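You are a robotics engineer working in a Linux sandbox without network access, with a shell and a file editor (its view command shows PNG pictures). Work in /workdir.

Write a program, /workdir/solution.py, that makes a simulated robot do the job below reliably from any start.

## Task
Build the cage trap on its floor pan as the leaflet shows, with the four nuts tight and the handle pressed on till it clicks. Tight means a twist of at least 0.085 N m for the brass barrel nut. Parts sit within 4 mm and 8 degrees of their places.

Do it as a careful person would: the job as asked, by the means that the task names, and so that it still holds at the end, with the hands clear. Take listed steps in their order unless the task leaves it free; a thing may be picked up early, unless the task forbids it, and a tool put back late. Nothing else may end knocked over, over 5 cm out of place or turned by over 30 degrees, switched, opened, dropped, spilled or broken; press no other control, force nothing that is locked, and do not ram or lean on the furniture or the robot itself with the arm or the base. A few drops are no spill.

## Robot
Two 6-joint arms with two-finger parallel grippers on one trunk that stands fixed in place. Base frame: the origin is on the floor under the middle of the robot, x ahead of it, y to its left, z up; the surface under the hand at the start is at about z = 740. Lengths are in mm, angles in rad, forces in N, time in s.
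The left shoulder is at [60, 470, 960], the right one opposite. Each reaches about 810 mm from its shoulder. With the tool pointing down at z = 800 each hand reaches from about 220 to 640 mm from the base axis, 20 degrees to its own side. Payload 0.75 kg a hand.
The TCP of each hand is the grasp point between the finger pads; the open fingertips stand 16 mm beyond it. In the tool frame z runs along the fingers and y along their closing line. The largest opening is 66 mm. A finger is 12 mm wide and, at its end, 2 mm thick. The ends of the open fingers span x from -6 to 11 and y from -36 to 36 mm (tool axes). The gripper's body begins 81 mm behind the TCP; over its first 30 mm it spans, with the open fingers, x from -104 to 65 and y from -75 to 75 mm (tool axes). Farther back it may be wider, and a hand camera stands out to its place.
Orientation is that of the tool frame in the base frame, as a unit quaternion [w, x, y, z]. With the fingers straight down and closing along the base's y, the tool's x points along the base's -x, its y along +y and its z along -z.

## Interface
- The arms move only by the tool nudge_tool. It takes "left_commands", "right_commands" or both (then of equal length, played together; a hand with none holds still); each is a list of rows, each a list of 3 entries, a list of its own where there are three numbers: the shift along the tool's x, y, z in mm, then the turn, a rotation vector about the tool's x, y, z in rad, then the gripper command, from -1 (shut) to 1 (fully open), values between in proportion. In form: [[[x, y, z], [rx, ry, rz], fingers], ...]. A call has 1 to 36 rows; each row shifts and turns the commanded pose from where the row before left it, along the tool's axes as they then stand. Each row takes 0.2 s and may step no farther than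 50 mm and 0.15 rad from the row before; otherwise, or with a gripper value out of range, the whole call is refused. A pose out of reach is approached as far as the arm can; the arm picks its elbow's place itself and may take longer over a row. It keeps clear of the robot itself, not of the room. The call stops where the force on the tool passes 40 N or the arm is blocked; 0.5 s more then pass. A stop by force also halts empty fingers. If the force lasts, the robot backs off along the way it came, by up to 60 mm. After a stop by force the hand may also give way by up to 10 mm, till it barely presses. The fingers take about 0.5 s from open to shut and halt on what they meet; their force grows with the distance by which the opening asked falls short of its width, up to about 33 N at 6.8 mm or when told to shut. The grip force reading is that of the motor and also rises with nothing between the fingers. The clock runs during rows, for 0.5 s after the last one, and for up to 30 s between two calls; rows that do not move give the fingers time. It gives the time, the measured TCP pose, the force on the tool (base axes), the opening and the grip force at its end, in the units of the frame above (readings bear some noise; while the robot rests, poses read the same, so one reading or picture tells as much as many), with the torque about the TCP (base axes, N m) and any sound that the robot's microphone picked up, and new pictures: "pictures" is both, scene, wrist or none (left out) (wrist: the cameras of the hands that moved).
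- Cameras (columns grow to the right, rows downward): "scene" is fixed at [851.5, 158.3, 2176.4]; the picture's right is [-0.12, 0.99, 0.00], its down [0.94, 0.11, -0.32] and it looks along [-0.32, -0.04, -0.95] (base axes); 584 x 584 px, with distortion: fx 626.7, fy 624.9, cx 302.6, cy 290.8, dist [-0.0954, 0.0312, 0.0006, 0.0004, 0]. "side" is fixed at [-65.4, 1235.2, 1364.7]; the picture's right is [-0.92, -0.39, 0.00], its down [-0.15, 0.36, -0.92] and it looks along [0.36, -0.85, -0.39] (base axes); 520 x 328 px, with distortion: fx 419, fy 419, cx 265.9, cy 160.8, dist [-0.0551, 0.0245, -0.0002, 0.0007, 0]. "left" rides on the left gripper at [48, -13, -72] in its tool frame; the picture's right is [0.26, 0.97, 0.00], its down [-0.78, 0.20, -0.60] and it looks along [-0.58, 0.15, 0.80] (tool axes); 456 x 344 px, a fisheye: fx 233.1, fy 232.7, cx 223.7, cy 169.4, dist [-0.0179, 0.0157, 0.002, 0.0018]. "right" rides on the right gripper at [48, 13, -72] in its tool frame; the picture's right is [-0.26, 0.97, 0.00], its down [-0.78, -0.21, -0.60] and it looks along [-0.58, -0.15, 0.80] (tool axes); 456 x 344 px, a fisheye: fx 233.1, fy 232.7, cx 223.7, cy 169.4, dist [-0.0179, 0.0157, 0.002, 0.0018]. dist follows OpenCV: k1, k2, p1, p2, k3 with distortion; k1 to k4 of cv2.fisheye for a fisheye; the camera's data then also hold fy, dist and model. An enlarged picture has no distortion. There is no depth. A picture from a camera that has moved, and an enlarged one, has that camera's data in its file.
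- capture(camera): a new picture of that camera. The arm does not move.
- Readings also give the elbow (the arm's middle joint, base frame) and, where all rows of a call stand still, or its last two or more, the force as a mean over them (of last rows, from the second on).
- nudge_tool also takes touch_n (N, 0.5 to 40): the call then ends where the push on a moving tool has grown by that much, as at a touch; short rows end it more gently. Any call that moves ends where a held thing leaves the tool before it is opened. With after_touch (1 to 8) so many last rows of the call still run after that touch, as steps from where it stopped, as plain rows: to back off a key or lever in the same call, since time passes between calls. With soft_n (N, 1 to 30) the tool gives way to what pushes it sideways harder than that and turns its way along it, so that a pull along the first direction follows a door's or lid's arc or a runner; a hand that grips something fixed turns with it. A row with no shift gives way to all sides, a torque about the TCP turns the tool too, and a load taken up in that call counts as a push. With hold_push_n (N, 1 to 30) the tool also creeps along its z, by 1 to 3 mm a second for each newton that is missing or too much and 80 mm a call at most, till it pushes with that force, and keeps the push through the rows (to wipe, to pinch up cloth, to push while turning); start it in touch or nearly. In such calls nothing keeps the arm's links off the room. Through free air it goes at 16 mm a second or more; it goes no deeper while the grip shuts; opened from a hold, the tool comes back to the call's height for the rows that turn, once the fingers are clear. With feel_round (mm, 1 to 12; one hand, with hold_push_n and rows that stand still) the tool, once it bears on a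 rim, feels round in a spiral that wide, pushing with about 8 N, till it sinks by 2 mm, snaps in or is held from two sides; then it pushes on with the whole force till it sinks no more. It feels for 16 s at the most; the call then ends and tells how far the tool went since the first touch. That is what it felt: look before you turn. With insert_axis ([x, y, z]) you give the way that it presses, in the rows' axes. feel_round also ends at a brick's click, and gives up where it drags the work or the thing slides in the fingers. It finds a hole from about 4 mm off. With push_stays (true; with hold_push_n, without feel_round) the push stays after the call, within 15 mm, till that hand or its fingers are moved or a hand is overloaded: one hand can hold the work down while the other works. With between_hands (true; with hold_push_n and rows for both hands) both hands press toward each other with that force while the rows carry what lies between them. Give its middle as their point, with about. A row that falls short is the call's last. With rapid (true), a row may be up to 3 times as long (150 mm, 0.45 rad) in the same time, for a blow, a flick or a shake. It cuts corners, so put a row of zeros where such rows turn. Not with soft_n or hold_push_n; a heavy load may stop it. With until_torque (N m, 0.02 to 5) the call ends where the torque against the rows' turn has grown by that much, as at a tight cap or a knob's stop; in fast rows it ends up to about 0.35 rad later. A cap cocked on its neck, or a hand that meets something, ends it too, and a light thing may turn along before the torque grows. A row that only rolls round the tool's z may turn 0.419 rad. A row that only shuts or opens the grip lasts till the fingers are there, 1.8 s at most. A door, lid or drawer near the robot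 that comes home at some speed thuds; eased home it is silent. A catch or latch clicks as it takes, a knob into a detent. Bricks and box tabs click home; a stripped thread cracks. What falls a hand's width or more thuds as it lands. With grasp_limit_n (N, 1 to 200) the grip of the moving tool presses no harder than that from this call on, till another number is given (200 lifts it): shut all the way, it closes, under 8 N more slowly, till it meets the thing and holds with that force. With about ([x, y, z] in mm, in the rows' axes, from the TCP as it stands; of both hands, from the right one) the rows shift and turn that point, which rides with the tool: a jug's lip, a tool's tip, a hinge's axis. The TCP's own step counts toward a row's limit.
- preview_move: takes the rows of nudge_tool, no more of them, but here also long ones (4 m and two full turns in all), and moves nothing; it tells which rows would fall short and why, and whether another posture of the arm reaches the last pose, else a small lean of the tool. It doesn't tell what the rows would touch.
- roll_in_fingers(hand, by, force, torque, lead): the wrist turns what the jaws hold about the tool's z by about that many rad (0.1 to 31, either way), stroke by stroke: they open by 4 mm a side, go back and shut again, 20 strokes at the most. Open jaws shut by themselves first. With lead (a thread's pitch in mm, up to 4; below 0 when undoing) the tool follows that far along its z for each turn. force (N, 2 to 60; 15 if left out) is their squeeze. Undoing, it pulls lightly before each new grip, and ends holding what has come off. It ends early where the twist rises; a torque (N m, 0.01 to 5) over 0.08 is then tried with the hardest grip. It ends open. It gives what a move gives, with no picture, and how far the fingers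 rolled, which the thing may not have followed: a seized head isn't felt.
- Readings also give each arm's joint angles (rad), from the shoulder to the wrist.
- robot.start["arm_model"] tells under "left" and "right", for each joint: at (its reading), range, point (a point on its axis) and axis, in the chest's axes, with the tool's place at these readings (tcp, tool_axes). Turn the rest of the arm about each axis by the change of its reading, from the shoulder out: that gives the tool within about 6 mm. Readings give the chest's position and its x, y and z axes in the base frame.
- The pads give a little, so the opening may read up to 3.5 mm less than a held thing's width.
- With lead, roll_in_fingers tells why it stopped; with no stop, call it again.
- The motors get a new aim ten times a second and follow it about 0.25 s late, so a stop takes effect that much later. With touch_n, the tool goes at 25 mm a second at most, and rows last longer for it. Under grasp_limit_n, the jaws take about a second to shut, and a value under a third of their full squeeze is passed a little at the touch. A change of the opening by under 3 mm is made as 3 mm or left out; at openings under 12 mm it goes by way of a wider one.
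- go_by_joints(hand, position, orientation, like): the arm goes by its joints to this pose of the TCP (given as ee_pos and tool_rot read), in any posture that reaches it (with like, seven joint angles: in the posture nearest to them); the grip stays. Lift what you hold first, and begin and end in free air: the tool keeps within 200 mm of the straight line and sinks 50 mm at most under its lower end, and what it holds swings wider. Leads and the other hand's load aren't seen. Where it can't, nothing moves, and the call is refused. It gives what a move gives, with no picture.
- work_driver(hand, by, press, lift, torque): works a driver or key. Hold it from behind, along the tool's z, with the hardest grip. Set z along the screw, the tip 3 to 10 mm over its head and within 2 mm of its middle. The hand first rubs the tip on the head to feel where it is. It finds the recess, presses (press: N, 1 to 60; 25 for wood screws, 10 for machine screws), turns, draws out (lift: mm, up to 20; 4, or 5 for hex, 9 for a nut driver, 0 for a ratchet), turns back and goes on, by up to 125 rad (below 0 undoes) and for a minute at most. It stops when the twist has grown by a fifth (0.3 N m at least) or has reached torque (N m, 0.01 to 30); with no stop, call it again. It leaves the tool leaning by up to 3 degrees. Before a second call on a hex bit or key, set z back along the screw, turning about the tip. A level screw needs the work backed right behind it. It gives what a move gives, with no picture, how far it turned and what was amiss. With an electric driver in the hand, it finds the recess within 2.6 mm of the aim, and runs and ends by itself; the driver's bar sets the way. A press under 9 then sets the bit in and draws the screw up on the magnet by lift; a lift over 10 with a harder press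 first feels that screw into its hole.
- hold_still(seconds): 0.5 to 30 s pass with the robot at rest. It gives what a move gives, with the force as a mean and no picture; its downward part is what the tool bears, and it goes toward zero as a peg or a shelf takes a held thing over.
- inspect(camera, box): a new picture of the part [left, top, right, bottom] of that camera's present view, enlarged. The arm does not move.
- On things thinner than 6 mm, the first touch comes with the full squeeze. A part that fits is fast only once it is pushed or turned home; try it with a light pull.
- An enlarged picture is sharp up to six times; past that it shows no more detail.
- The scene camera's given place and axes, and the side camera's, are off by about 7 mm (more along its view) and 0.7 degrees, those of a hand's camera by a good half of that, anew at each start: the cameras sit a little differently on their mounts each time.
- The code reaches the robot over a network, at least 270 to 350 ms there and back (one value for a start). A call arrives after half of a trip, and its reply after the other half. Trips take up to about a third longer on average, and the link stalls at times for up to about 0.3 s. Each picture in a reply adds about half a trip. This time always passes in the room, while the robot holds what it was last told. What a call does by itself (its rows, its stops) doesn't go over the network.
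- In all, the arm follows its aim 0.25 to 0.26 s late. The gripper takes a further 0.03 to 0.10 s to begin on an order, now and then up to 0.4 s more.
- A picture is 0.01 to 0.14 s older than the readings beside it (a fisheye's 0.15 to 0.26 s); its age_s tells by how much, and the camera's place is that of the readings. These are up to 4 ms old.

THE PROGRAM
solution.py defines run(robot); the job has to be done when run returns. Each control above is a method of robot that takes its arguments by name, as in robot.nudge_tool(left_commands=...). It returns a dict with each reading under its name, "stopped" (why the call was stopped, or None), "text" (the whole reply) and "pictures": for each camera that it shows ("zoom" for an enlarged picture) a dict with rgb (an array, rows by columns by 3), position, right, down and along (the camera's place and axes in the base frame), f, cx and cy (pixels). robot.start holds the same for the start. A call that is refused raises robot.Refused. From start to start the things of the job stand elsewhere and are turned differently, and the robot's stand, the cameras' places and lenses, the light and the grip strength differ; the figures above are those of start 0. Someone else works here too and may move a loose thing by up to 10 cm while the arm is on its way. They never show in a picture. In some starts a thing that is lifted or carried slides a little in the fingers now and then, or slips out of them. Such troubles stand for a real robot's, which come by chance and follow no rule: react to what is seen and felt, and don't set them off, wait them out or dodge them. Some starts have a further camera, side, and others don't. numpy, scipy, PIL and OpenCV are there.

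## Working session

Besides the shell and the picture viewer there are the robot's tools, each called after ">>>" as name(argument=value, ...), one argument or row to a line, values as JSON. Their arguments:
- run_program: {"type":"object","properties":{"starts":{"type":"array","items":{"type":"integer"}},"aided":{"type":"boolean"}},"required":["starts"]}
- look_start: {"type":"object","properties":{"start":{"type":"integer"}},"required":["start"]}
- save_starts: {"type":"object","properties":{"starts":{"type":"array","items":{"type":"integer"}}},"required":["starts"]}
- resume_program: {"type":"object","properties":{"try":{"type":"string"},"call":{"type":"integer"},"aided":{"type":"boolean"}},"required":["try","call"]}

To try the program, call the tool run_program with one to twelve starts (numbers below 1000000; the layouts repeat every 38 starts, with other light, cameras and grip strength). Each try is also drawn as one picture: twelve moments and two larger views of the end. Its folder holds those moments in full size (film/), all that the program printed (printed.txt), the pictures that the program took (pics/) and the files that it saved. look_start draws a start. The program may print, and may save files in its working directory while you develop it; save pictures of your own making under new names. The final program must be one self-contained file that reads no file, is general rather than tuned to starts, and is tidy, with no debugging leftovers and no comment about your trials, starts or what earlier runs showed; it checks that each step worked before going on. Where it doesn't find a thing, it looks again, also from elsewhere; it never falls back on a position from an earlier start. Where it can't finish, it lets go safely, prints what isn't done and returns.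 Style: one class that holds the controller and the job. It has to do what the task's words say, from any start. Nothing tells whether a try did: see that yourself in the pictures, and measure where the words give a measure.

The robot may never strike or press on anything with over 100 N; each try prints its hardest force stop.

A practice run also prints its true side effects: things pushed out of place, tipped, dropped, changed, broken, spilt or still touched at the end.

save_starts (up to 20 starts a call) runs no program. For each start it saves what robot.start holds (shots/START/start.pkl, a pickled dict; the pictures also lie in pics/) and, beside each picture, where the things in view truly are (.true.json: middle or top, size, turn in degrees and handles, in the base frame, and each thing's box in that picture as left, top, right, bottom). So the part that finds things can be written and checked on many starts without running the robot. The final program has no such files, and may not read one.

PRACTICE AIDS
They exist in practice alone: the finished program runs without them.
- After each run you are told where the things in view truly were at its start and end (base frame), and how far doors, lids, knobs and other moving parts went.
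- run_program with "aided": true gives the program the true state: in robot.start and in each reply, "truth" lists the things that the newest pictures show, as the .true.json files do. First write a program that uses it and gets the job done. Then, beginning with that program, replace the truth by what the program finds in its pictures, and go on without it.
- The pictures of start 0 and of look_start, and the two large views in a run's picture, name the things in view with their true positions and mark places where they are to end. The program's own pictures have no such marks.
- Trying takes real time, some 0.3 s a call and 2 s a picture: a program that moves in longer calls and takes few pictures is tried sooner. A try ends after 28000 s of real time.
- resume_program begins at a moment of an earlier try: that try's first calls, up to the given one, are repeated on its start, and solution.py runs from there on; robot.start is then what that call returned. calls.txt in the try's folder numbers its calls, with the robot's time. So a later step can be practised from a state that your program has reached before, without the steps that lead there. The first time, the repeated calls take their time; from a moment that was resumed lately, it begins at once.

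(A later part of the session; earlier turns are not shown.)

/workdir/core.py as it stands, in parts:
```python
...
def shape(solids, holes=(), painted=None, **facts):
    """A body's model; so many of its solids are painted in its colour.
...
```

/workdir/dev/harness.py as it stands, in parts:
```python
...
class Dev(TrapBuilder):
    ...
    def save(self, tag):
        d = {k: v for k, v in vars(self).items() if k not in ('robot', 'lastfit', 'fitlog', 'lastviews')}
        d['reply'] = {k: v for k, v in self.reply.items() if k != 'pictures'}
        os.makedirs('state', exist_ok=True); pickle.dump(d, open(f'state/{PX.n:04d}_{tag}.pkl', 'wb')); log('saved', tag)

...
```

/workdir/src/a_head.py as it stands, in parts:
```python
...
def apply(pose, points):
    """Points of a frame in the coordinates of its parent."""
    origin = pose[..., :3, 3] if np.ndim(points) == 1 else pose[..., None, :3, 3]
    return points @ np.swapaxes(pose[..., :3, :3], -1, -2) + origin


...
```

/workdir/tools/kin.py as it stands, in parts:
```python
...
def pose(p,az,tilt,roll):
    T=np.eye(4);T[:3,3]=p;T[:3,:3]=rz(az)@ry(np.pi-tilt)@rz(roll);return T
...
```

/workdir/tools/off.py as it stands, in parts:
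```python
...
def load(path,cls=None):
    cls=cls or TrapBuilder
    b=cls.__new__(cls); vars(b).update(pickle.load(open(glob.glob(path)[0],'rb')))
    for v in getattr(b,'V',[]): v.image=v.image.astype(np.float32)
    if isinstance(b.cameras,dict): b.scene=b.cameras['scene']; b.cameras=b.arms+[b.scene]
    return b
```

```bash
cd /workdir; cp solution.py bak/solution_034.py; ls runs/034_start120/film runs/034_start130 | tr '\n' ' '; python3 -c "
from PIL import Image
import glob
print(Image.open('/workdir/runs/034_start120/film.png').size)
for f in sorted(glob.glob('/workdir/runs/034_start120/film/*.png'))[-3:]: print(f, Image.open(f).size)"; ls runs/034_start130/pics | wc -l; ls runs/034_start120/pics | tail -4; head -c 600 runs/034_start130/calls.txt; grep -n "def post" -A22 src/b_kit.py
```

```text
runs/034_start120/film: 00_0s.png 01_55s.png 02_103s.png 03_181s.png 04_297s.png 05_481s.png 06_773s.png 07_956s.png 08_1187s.png 09_1470s.png 10_1808s.png 11_2157s.png  runs/034_start130: calls.txt film film.png pics printed.txt solution.py (1280, 1000)
/workdir/runs/034_start120/film/09_1470s.png (640, 400)
/workdir/runs/034_start120/film/10_1808s.png (640, 400)
/workdir/runs/034_start120/film/11_2157s.png (640, 400)
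960
998_zoom.json
998_zoom.png
999_zoom.json
999_zoom.png
1 3.2 s go_by_joints
2 6.4 s go_by_joints
3 6.8 s inspect
4 11.8 s nudge_tool
5 12.2 s inspect
6 18.8 s nudge_tool
7 19.2 s inspect
8 22.8 s nudge_tool
9 23.1 s inspect
10 27.0 s nudge_tool
11 27.4 s inspect
12 31.8 s nudge_tool
13 32.2 s inspect
14 35.3 s nudge_tool
15 35.6 s inspect
16 38.5 s nudge_tool
17 38.9 s inspect
18 41.0 s nudge_tool
19 41.3 s inspect
20 45.7 s nudge_tool
21 46.0 s inspect
22 51.0 s nudge_tool
23 55.7 s nudge_tool
24 56.1 s inspect
25 61.2 s nudge_tool
26 61.6 s inspect
27 65.8 s nudge_tool
28 66.2 s inspect
29 70.0 s nudge_tool
30 70.3 s inspect
31 73.0 s nudge_tool111:def post():
112-    lips = [solid((7, 13), (2.1 * side, 7 * side), (0, 105)) for side in SIDES]
113-    holds = [hold for z, least in ((90, 0), (50, 37)) for hold in
114-             grasps(20, [(0, -3, z)], (0, 180), 120, least=least) + grasps(20, [(3, 0, z)], (90, -90), 120, least=least)
115-             + grasps(24, [(1.5, -1.5, z)], (45, -135), 90, 1.5, depth=4, least=least)]
116-    return shape([solid(7, 7, (0, 105))] + lips + placed(turn(Z, -np.pi / 2), lips), [(0, 0, 0, 3.2), (0, 0, 105, 3.2)],
117-                 name="corner post", colour=GREY, mirrors=True, mass=0.05, drops=(0, 10), grasps=holds,
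118-                 twins=shift([3, -3, 0]) @ spun(UPRIGHT, 4) @ shift([-3, 3, 0]),
119-                 rests=spun(np.r_[UPRIGHT, turn(Y, np.pi / 2) @ turn(Z, np.radians([0, 45, 90, 180, 270]))], 36))
120-
121-
122-def roof():
123-    solids = [solid(46, (104, 120), (0, 3)), solid(46, (-106, -94), (0, 3)), solid(12, (-94, 104), (0, 3)),
124-              solid(7.8, (0, 40), (3, 20)), *at(0, 20, solid(4, 4, (20, 31.5), Z)),
125-              *at(0, -52, solid(2, 2, (3, 21.5), Z))]
126-    for side in SIDES:
127-        solids += [solid((46 * side, 63 * side), 120, (0, 3)), solid((2.5 * side, 6.3 * side), (-93, -87), (3, 11)),
128-                   solid((13 * side, 45 * side), (-93, 103), (0.5, 1.5), edges="none")]
129-    return shape(solids, [(x, y, z, 3.5) for x, y in RODS for z in (0, 3)],
130-                 name="roof", colour=GREY, mass=0.1, rests=spun(UPRIGHT, 120),
131-                 grasps=grasps(16, grid([0], (7, 33), [13]), (90, -90), 53) + grasps(40, [(0, 20, 13)], (0, 180), 75))
132-
133-
```

View /workdir/runs/034_start130/film.png

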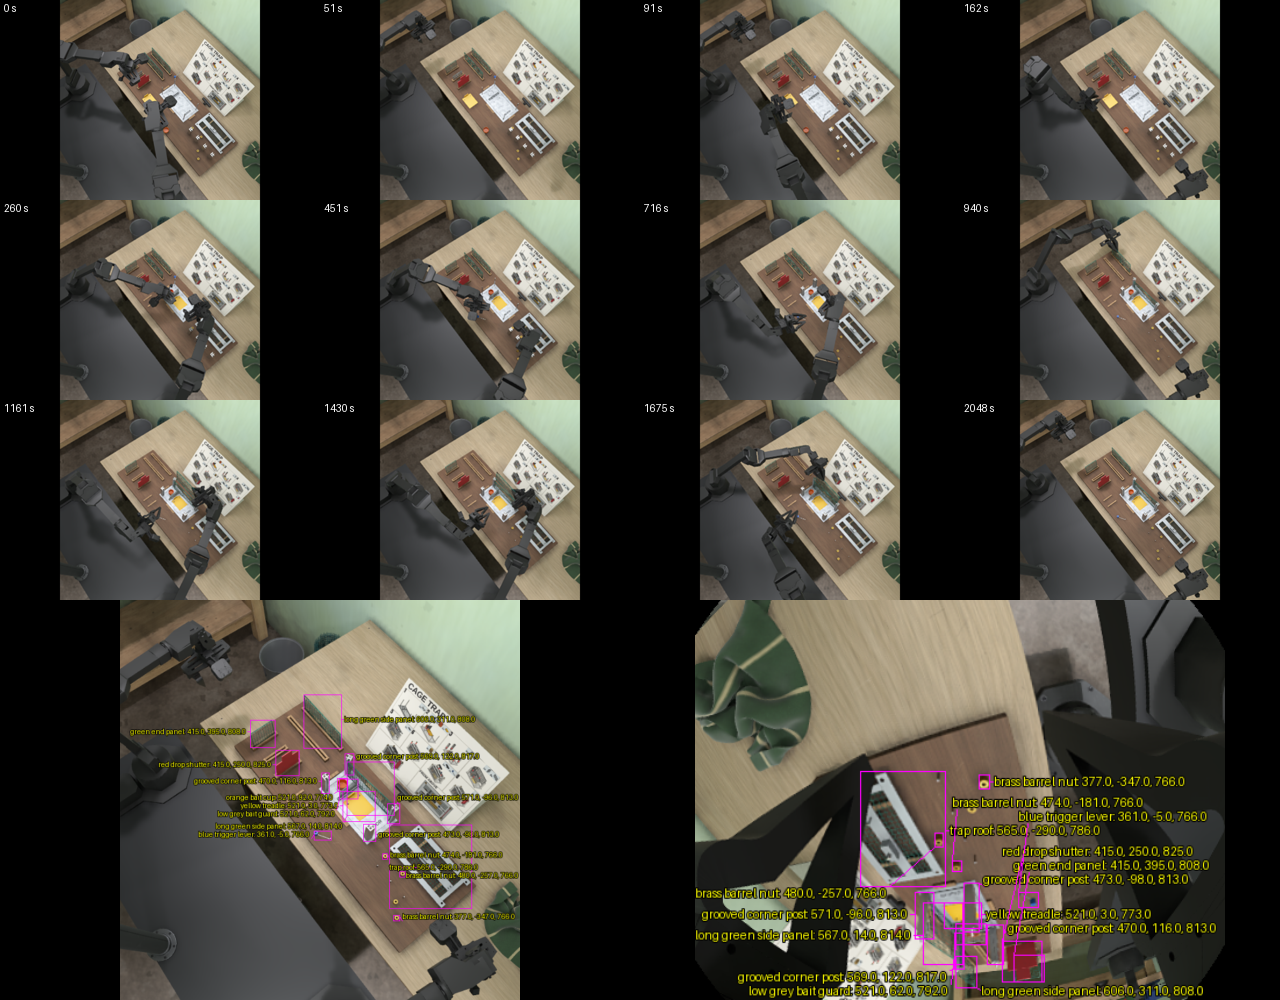

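```bash
cd /workdir && python3 -c "
from PIL import Image, ImageDraw
S=[120,122,123,125,131,139,144,146,148]
im=Image.open('runs/034_start120/film.png')
M=Image.new('RGB',(3*520,3*360))
for i,s in enumerate(S):
    im=Image.open(f'runs/034_start{s}/film.png').crop((0,600,640,1000))
    import glob
    im=Image.open(sorted(glob.glob(f'runs/034_start{s}/film/*.png'))[-1]).crop((150,90,490,325)).resize((520,360),Image.LANCZOS)
    ImageDraw.Draw(im).text((4,4),str(s),fill=(255,255,0)); M.paste(im,(i%3*520,i//3*360))
M.save('v/ends034.png')"
```

```text
(no output)
```

View /workdir/v/ends034.png

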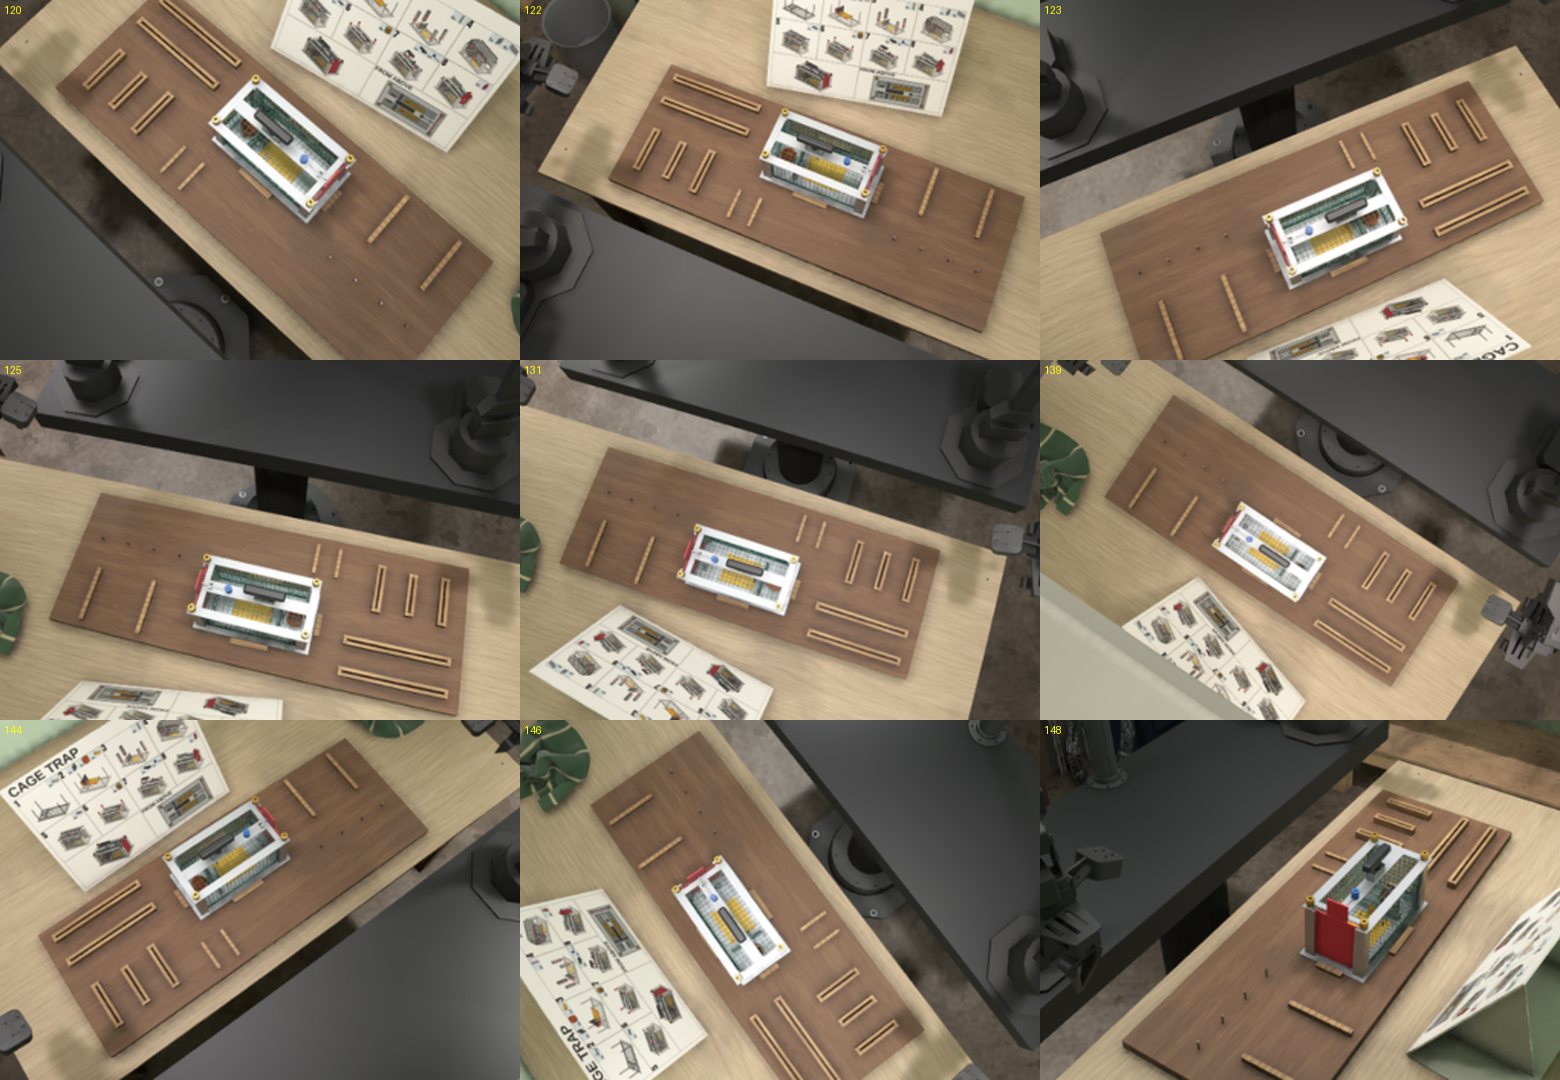

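```bash
cd /workdir && cat tools/mont.py | head -20; ls runs/034_start123/pics | wc -l; cat runs/034_start123/pics/300_zoom.json; echo; grep -c inspect runs/034_start123/calls.txt; grep -v "inspect$\|nudge_tool$" runs/034_start123/calls.txt | head; for r in runs/02[3-9]_start*; do grep -l "post" $r/printed.txt; done 2>/dev/null | tr '\n' ' '; ls v | grep -i post
```

```text
import sys,cv2,numpy as np
def mont(files,out,cols=3,size=None,labels=True):
    ims=[cv2.imread(f) if isinstance(f,str) else f for f in files]
    if size: ims=[cv2.resize(i,(size,int(size*i.shape[0]/i.shape[1])),interpolation=cv2.INTER_CUBIC) for i in ims]
    h=max(i.shape[0] for i in ims); w=max(i.shape[1] for i in ims)
    rows=(len(ims)+cols-1)//cols
    M=np.zeros((rows*h,cols*w,3),np.uint8)
    for k,i in enumerate(ims):
        M[k//cols*h:k//cols*h+i.shape[0],k%cols*w:k%cols*w+i.shape[1]]=i
        if labels and isinstance(files[k],str): cv2.putText(M,files[k].split('/')[-1][:-4],(k%cols*w+4,k//cols*h+14),0,0.45,(0,255,255),1)
    cv2.imwrite(out,M)
if __name__=='__main__':
    mont(sys.argv[4:],sys.argv[1],int(sys.argv[2]),int(sys.argv[3]) or None)
762
{"position": [733.2, -184.6, 1800.8], "right": [0.4205, 0.9073, 0.0], "down": [0.8435, -0.3909, -0.3685], "along": [-0.3343, 0.1549, -0.9296], "f": 2520.0, "cx": 1330.3, "cy": 84.2, "age_s": 0.063}
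377
1 3.2 s go_by_joints
2 6.0 s go_by_joints
51 101.4 s hold_still
55 107.6 s hold_still
62 113.5 s hold_still
69 129.8 s hold_still
73 140.1 s hold_still
156 289.0 s hold_still
161 293.3 s go_by_joints
162 294.4 s go_by_joints
runs/024_start20/printed.txt runs/024_start23/printed.txt runs/025_start23/printed.txt runs/029_start34/printed.txt 
```

```bash
cd /workdir && cat > tools/strip.py <<'EOF'
import sys,glob,cv2,numpy as np
run,a,b,size,cols=sys.argv[1],*map(int,sys.argv[2:6])
fs=[f for f in glob.glob(f'/workdir/runs/{run}/pics/*_zoom.png')]
fs=sorted([(int(f.split('/')[-1].split('_')[0]),f) for f in fs]); 
pick=list(map(int,sys.argv[6:]))
fs=[(n,f) for n,f in fs if (n in pick if pick else a<=n<=b)]
rows=(len(fs)+cols-1)//cols; M=np.zeros((rows*size,cols*size,3),np.uint8)
for k,(n,f) in enumerate(fs):
    i=cv2.imread(f); s=size/max(i.shape[:2]); i=cv2.resize(i,None,fx=s,fy=s,interpolation=cv2.INTER_AREA if s<1 else cv2.INTER_CUBIC)[:size,:size]
    cv2.putText(i,str(n),(2,12),0,.45,(0,255,255),1); M[k//cols*size:k//cols*size+i.shape[0],k%cols*size:k%cols*size+i.shape[1]]=i
cv2.imwrite('/workdir/v/strip.png',M); print(len(fs))
EOF
python3 tools/strip.py 034_start123 250 520 120 13
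```

```text
109
```

View /workdir/v/strip.png

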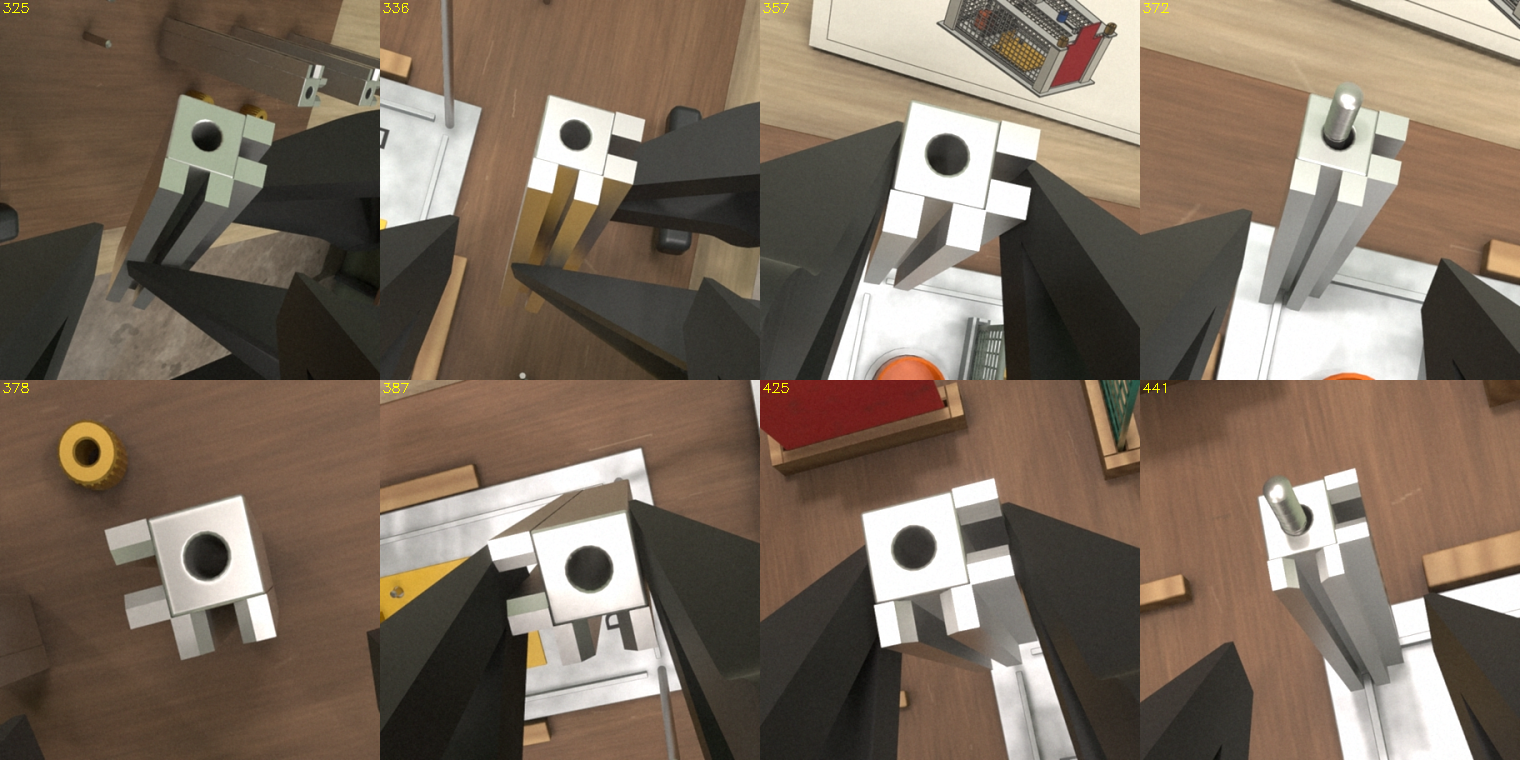

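```bash
cd /workdir && cmp solution.py bak/solution_034.py && python3 tools/strip.py 034_start123 0 0 380 4 325 336 357 372 378 387 425 441
```

```text
8
```

View /workdir/v/strip.png

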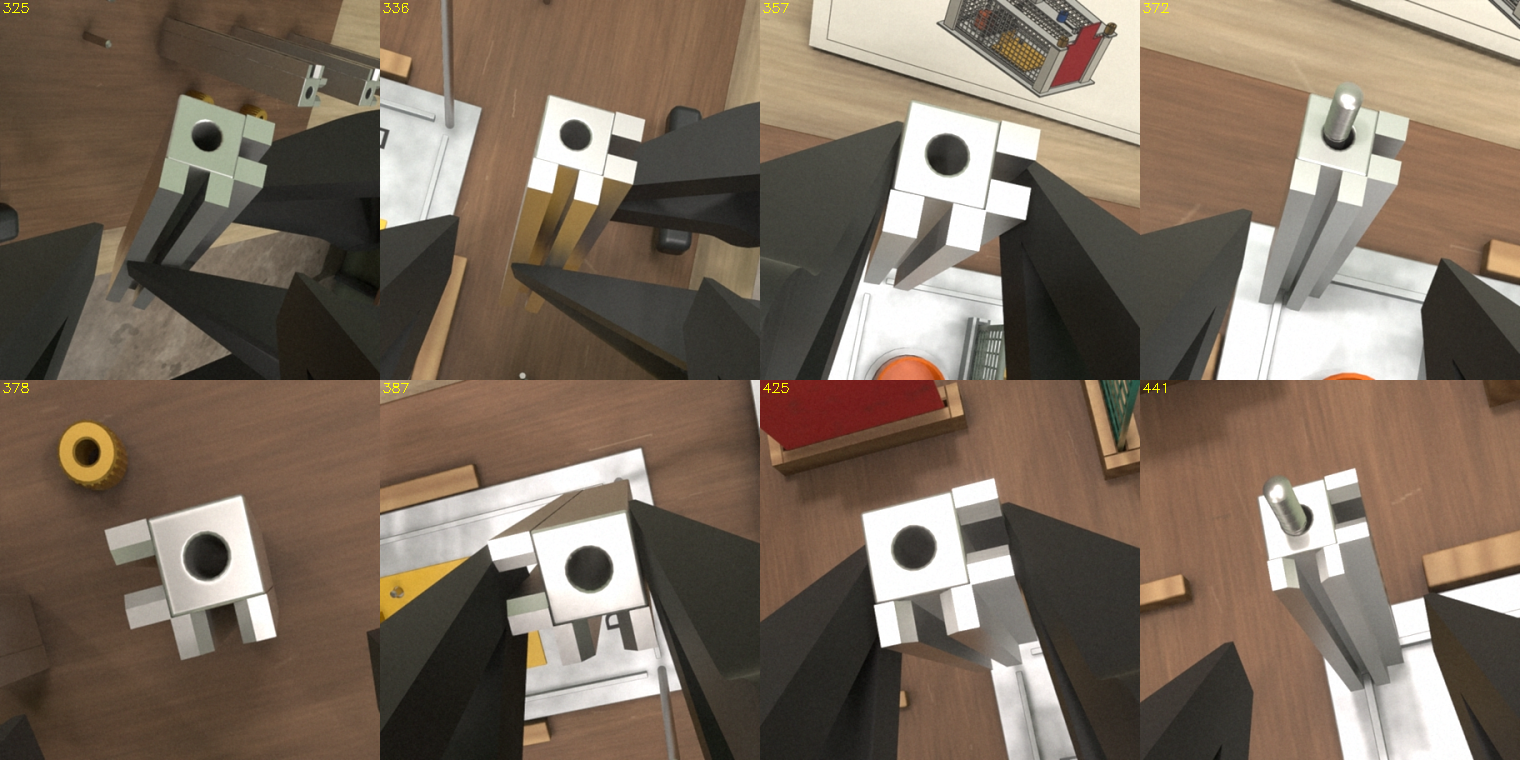

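```bash
cd /workdir; sed -n 1,66p src/d_vision.py; grep -n "def align" -A50 src/d_vision.py; grep -n "misses" src/*.py | cut -c1-160; cat tools/off.py
```

```text
    # ------------------------------------------------------------ pictures

    def camera_pose(self, camera, joints=None):
        return (self.tool(camera, joints) if camera.moves else camera.base) @ camera.mount

    @staticmethod
    def raw_pixels(camera, local):
        """Where points of a camera's frame lie in its whole picture."""
        lens = camera.lens
        angle = np.arctan2(norm(local[..., :2], axis=-1, keepdims=True), local[..., 2:])
        radius = angle if lens.get("model") == "fisheye" else np.tan(np.minimum(angle, 1.0))
        k1, k2 = lens.get("dist", (0, 0))[:2]
        radius = radius * (1 + k1 * radius ** 2 + k2 * radius ** 4)
        return unit(local[..., :2]) * radius * lens["f"] + [lens["cx"], lens["cy"]]

    def look(self, camera, points, margin=12.0):
        """An enlarged picture of these points and a margin (mm) round them, or None if they are out of view."""
        if camera.moves and time.process_time() > self.read_at + 1:  # a resting arm creeps
            self.note(self.robot.hold_still(seconds=0.5))
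        local = apply(inv(self.camera_pose(camera)), points)
        size = np.array(camera.lens["rgb"].shape[1::-1])
        pixels, border = self.raw_pixels(camera, local), margin * camera.lens["f"] / norm(local, axis=1).mean()
        low, high = np.clip([pixels.min(0) - border, pixels.max(0) + border], 0, size)
        if (high - low).min() < 1.2 * border:
            return None
        side = np.clip((high - low).max(), size.max() / 6, 250 if camera.moves else size.min())
        corner = np.clip((low + high - side) / 2, 0, size - side)
        picture = self.robot.inspect(camera=camera.name, box=[int(v) for v in (*corner, *(corner + side))])
        return self.new_view(camera, picture["pictures"]["zoom"])

    def pictures(self, cameras, points, margin=12.0):
        return [view for view in (self.look(camera, points, margin) for camera in cameras) if view]

    def new_view(self, camera, picture):
        """A picture with its camera's pose and with the arms as they stood in it."""
        arms = [each for arm in self.arms for each in self.arm_solids(arm, lens=arm is not camera)]
        return Record(camera=camera, joints=camera.joints, pose=self.camera_pose(camera), arms=arms, maps={},
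                      image=picture["rgb"].astype(np.float32), focal=picture["f"],
                      centre=np.array([picture["cx"], picture["cy"]]) - 0.5, size=np.array(picture["rgb"].shape[1::-1]))

    @staticmethod
    def project(view, points, pose=np.eye(4)):
        local = apply(inv(view.pose) @ pose, points)
        return local[..., :2] / np.maximum(local[..., 2:], 1) * view.focal + view.centre

    def outline(self, view, form, pose, solids):
        """The edge points of a shape that a view should show, with their pixels and normals."""
        eye = view.pose[:3, 3]
        points, tangents = apply(pose, form.edges[:, :3]), form.edges[:, 3:6] @ pose[:3, :3].T
        points = points + form.edges[:, 6:] * unit(np.cross(tangents, eye - points))
        pixels = self.project(view, points)
        normals = unit(self.project(view, points + 0.1 * tangents) - pixels)[:, ::-1] * [-1, 1]
        slants = np.round(np.arctan2(normals[:, 1], normals[:, 0]) * 8 / np.pi).astype(int) % 8
        keep = np.flatnonzero(((pixels > 5) & (pixels < view.size - 6)).all(1))
        keep = self.random.permutation(keep)[:3000]
        keep = keep[~hidden(solids + view.arms + placed(pose, form.solids), points[keep], eye)]
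        cells = (pixels[keep] // 4) @ [8, 8000] + slants[keep]
        keep = keep[np.sort(np.unique(cells, return_index=True)[1])]
        return Record(view=view, points=points[keep], pixels=pixels[keep], normals=normals[keep], slants=slants[keep])

    @staticmethod
    def edge_map(view, blur):
        """For eight directions, how much more edge there is near each pixel than around it."""
        if not view.maps:
            image = cv2.GaussianBlur(view.image, (0, 0), 0.9)
128:    def align(self, views, form, pose, prior, solids, pivot=None, search=True):
129-        """Fits a shape's pose to the edges in the views; the prior is that of a step about the pivot."""
130-        pivot = apply(pose, form.middle) if pivot is None else pivot
131-        fit = Record(pose=pose, step=np.zeros(6), match=0.0, count=0, information=np.zeros((6, 6)), covariance=prior)
132-        for blur in [None] * search + [2.0, 1.1, 0.8]:
133-            outlines = [self.outline(view, form, fit.pose, solids) for view in views]
134-            outlines = [line for line in outlines if len(line.points) > 8]
135-            if not outlines:
136-                break
137-            if blur is None:
138-                fit.step = self.hunt(outlines, pivot, prior)
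139-            else:
140-                self.refine(fit, outlines, pivot + fit.step[:3], prior, blur)
141-            fit.pose = motion(fit.step, pivot) @ pose
142-        return fit
143-
144-    def refine(self, fit, outlines, pivot, prior, blur):
145-        """Improves a fit by least squares over the edges near its outlines, weighted by how near they are."""
146-        slopes = np.concatenate([self.slopes(line, pivot) for line in outlines])
147-        offsets, strengths = np.concatenate([self.crossings(line, int(3 * blur + 1)) for line in outlines], 1)
148-        offsets += (slopes @ fit.step)[:, None]
149-        trust = min(1.0, 60 / len(slopes))  # neighbouring points share their errors
150-        for _ in range(8):
151-            weights = strengths * np.exp(-0.5 * ((offsets - (slopes @ fit.step)[:, None]) / blur) ** 2)
152-            weights /= weights.sum(1, keepdims=True) + 0.15
153-            fit.information = trust * slopes.T @ (slopes * weights.sum(1, keepdims=True)) / blur ** 2
154-            fit.covariance = inv(fit.information + inv(prior))
155-            fit.step = fit.covariance @ (trust * slopes.T @ (weights * offsets).sum(1) / blur ** 2)
156-        fit.match, fit.count = weights.sum() / len(slopes), len(slopes)
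157-
158-    # ------------------------------------------------------------ calibration
159-
160-    def sensitivity(self, camera, joints):
161-        """How a camera's pose changes with the errors of its base, its joints' zeros and its mount."""
162-        pose = self.camera_pose(camera, joints)
163-        pivots, axes = hinges(self.frames(camera, joints)) if camera.moves else np.zeros((2, 6, 3))
164-        pivots, axes = np.r_[[camera.base[:3, 3]] * 3, pivots], np.r_[np.eye(3), axes]
165-        turns = np.c_[np.cross(axes, pose[:3, 3] - pivots), axes]
166-        return np.c_[np.eye(6, 3), turns.T, np.kron(np.eye(2), pose[:3, :3])]
167-
168-    def camera_doubt(self, camera, joints):
169-        slopes = self.sensitivity(camera, joints)
170-        return slopes @ camera.covariance @ slopes.T + JITTER
171-
172-    def register(self, views):
173-        """Fits the jig in views from one standpoint, and recalibrates their camera if it is found."""
174-        camera, pose = views[0].camera, views[0].pose
175-        prior = 2 * self.camera_doubt(camera, views[0].joints)
176-        fit = self.align(views, self.jig.shape, np.eye(4), prior, self.kit_solids(self.jig), pose[:3, 3])
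177-        for view in views:
178-            view.maps.clear()
src/b_kit.py:230:# An arm misses its aim by the tool's wander, and by each joint's unforeseen sag and friction.
src/c_motion.py:11:                                  misses=0) for home in homes]
src/c_motion.py:296:            misses = apply(self.tool(arm), points) - apply(goal, points)
src/c_motion.py:297:            if self.reply[arm.name + "_ft_force"] @ unit(misses.mean(0)) > 9:
src/c_motion.py:300:            if norm(misses / tolerance, axis=1).max() < 1:
src/f_find.py:176:            elif part.misses >= 3:
src/f_find.py:197:        pose, part.pose, part.misses = part.pose, None, 0
src/h_job.py:22:            part.haunts, part.misses = [Record(pose=part.pose, entry=part.entry, drop=0, seat=None)], part.misses + 1
src/h_job.py:35:        part.pose, part.misses = self.tool(arm) @ arm.grip, 0
import sys,pickle,glob,json
sys.path.insert(0,'/workdir')
import core
from core import *
np.set_printoptions(precision=2,suppress=True,linewidth=200)
OFF={0:(0,0),1:(50,50),2:(100,-150),3:(50,-150),4:(0,50),5:(100,-100),6:(50,0),7:(0,-50),8:(0,-50),9:(50,-100),10:(50,-100),11:(50,0),12:(150,0),13:(100,-50),14:(50,-50),15:(0,0),16:(50,-50),17:(50,-50),18:(100,0),19:(50,-150)}
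SURV=[1,2,3,4,5,7,10,12,14,16,18,19]
def truth(s):
    o=np.array([470+OFF[s][0],60+OFF[s][1],758.])
    return [dict(t,kit=np.array(t['centre'])-o) for t in json.load(open(f'/workdir/shots/{s}/pics/000_scene.true.json'))['things']]
def load(path,cls=None):
    cls=cls or TrapBuilder
    b=cls.__new__(cls); vars(b).update(pickle.load(open(glob.glob(path)[0],'rb')))
    for v in getattr(b,'V',[]): v.image=v.image.astype(np.float32)
    if isinstance(b.cameras,dict): b.scene=b.cameras['scene']; b.cameras=b.arms+[b.scene]
    return b
```

```bash
cd /workdir && python3 tools/strip.py 034_start130 330 640 110 14
```

```text
104
```

View /workdir/v/strip.png

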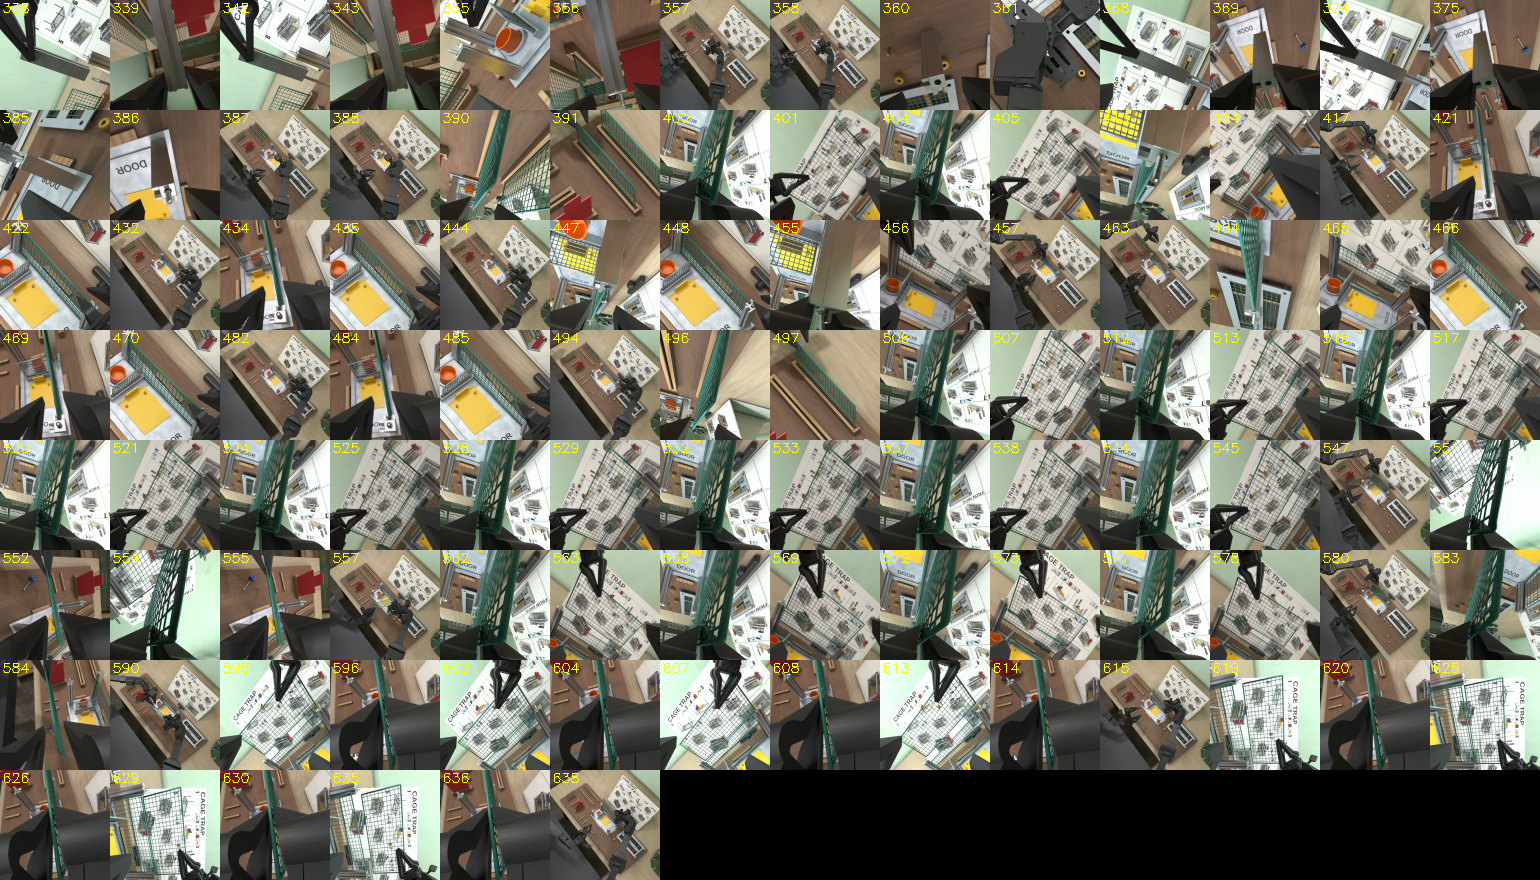

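```bash
cd /workdir && ls runs/034_start130/pics/ | grep png | sed 's/_zoom.png//' | sort -n | awk '$1>235 && $1<330' | tr '\n' ' '; python3 tools/strip.py 034_start130 240 325 150 10; cp v/strip.png v/s1.png; python3 tools/strip.py 034_start130 0 0 375 4 405 414 421 422; python3 -c "
import cv2,numpy as np
cv2.imwrite('v/strip.png',np.vstack([cv2.imread('v/s1.png'),cv2.imread('v/strip.png')]))"; sed -n '404,416p' runs/034_start130/calls.txt | tr '\n' ';'
```

```text
236 237 245 246 251 252 253 257 258 265 266 270 271 275 276 287 288 289 290 292 293 301 302 307 308 312 313 323 324 325 326 328 329 28
4
404 851.0 s nudge_tool;405 852.4 s nudge_tool;406 856.9 s nudge_tool;407 861.1 s nudge_tool;408 861.5 s inspect;409 862.1 s inspect;410 863.4 s inspect;411 866.5 s nudge_tool;412 867.6 s go_by_joints;413 868.7 s go_by_joints;414 870.1 s nudge_tool;415 871.2 s go_by_joints;416 871.6 s inspect;
```

View /workdir/v/strip.png

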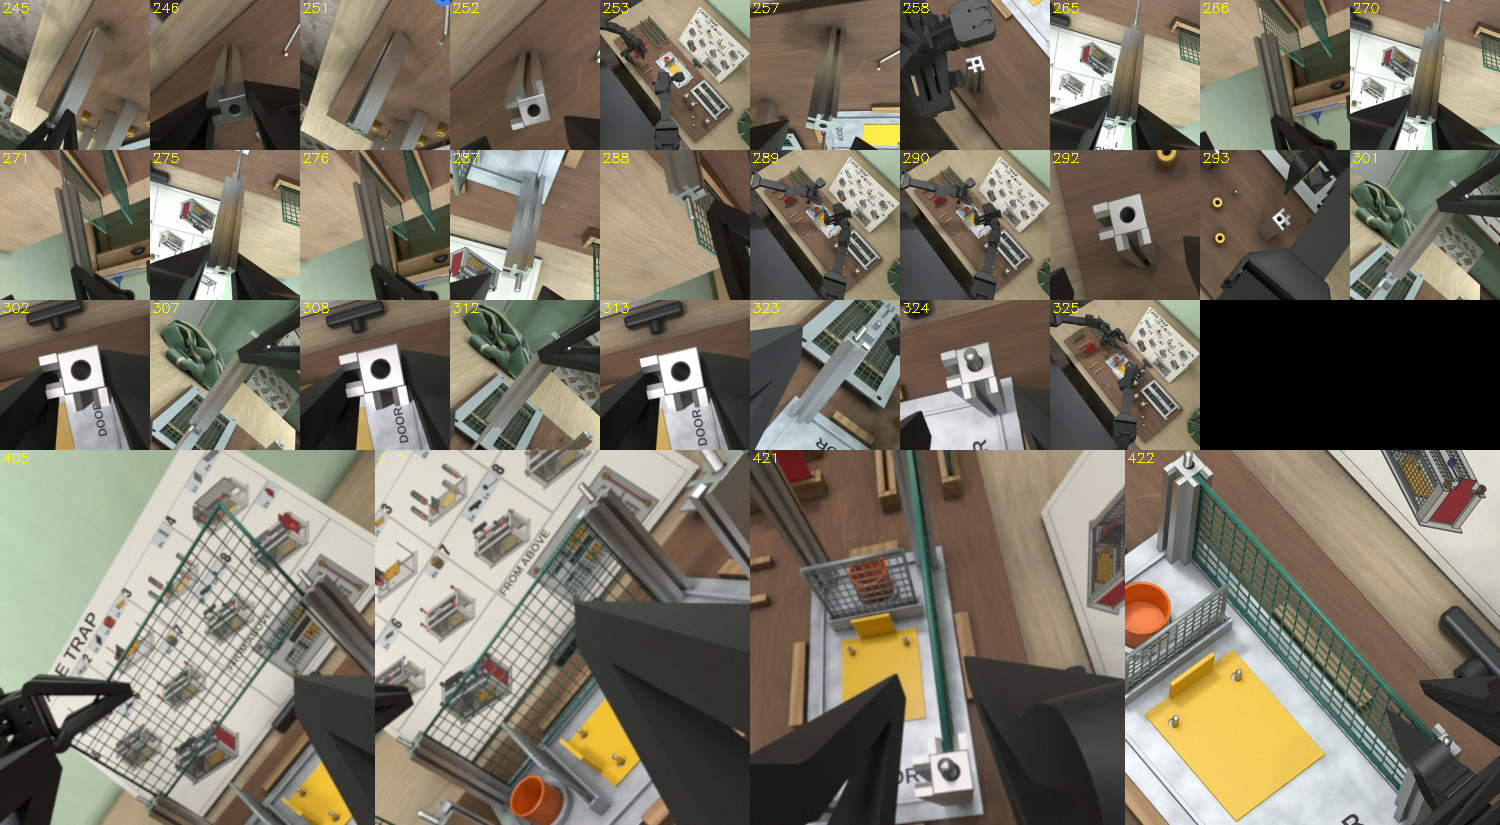

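```bash
cd /workdir && cat > tools/ends0.py <<'EOF'
from off import *
out=[]
for f in sorted(glob.glob('/workdir/runs/02[3-9]_*/obs.pkl')):
    h=open(f,'rb')
    while True:
        try: o=pickle.load(h)
        except Exception: break
        if o['name']!='corner post' or not o['ok']: continue
        for v in o['views']:
            eye=apply(inv(o['after']),v.pose[:3,3])
            for z,s in((105,1),(0,-1)):
                d=eye-[3,-3,z]; c=s*d[2]/norm(d); res=v.focal/norm(d)
                if c>0.35 and res>2: out.append(dict(run=f.split('/')[-2],n=o['n'],who=o['who'],view=v,pose=o['after'],solids=o['solids'],top=s>0,cos=c,res=res,dist=norm(d)))
pickle.dump(out,open('/workdir/v/ends.pkl','wb'))
import collections
print(collections.Counter((e['top'],e['who'],e['view'].camera=='scene') for e in out))
print([(e['run'],e['n'],round(e['cos'],2),round(e['res'],1)) for e in out if not e['top']][:20])
EOF
cd tools && OMP_NUM_THREADS=1 timeout 200 python3 ends0.py | cut -c1-900 | sed 's/np.float64//g; s/np.//g'; sed -n 1,16p ../src/c_motion.py; sed -n 205,228p ../src/a_head.py
```

```text
Counter({(True, 'gauge', False): 306, (True, 'confirm', False): 206, (True, '<genexpr>', True): 92, (True, '<genexpr>', False): 83, (True, 'locate', False): 75, (True, 'put', False): 70, (True, 'confirm', True): 4})
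[]
class TrapBuilder:
    """The controller and the job. A step that fails raises RuntimeError and is then tried again."""

    def __init__(self, robot):
        self.robot = robot
        self.random = np.random.default_rng(0)
        self.jig = Record(shape=jig(), pose=np.eye(4))
        self.parts, self.seats = [], []
        for form, homes, seats in leaflet():
            self.parts += [varied(home or site(0, 0, 0), shape=form, pose=home and home.pose, home=home, haunts=[],
                                  misses=0) for home in homes]
            self.seats += [varied(seat, shape=form, part=None, done=False, moves=0, failures=0, just_failed=False)
                           for seat in seats]
        self.scenery, self.clicked, self.searches = [], False, 0
        self.board_start = np.eye(4)
        self.whim = 0.0  # how much chance has a say in the choice of a grasp

def shape(solids, holes=(), painted=None, **facts):
    """A body's model; so many of its solids are painted in its colour.

    A part's facts also hold its name, colour and mass (kg), its grasps and the orientations in which it rests.
    """
    points, paint = skin(solids, 6), skin(solids[:painted], 4)
    low, high = points.min(0), points.max(0)
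    model = Record(solids=solids, edges=edge_samples(solids, holes), skin=points,
                   paint=0.8 * paint[::1 + len(paint) // 80] + 0.2 * paint.mean(0),
                   corners=grid(*zip(low, high)), middle=(low + high) / 2,
                   likes=UPRIGHT,  # the poses in which it is the same
                   twins=UPRIGHT,  # and those in which it looks much the same
                   round=False,  # whether its heading does not show
                   mirrors=False,  # whether its sides mirror what is around it
                   distinct=0.2,  # how clearly its edges have to show when it is sought
                   squeeze=200,  # the grip that it bears
                   slotted=False,  # whether it goes into grooves
                   snaps=False,  # whether it is pressed on
                   lean=0.0,  # by how much it may lean when it is let go
                   drops=(0,))  # and how far above its seat that may be
    return varied(model, **facts)
```

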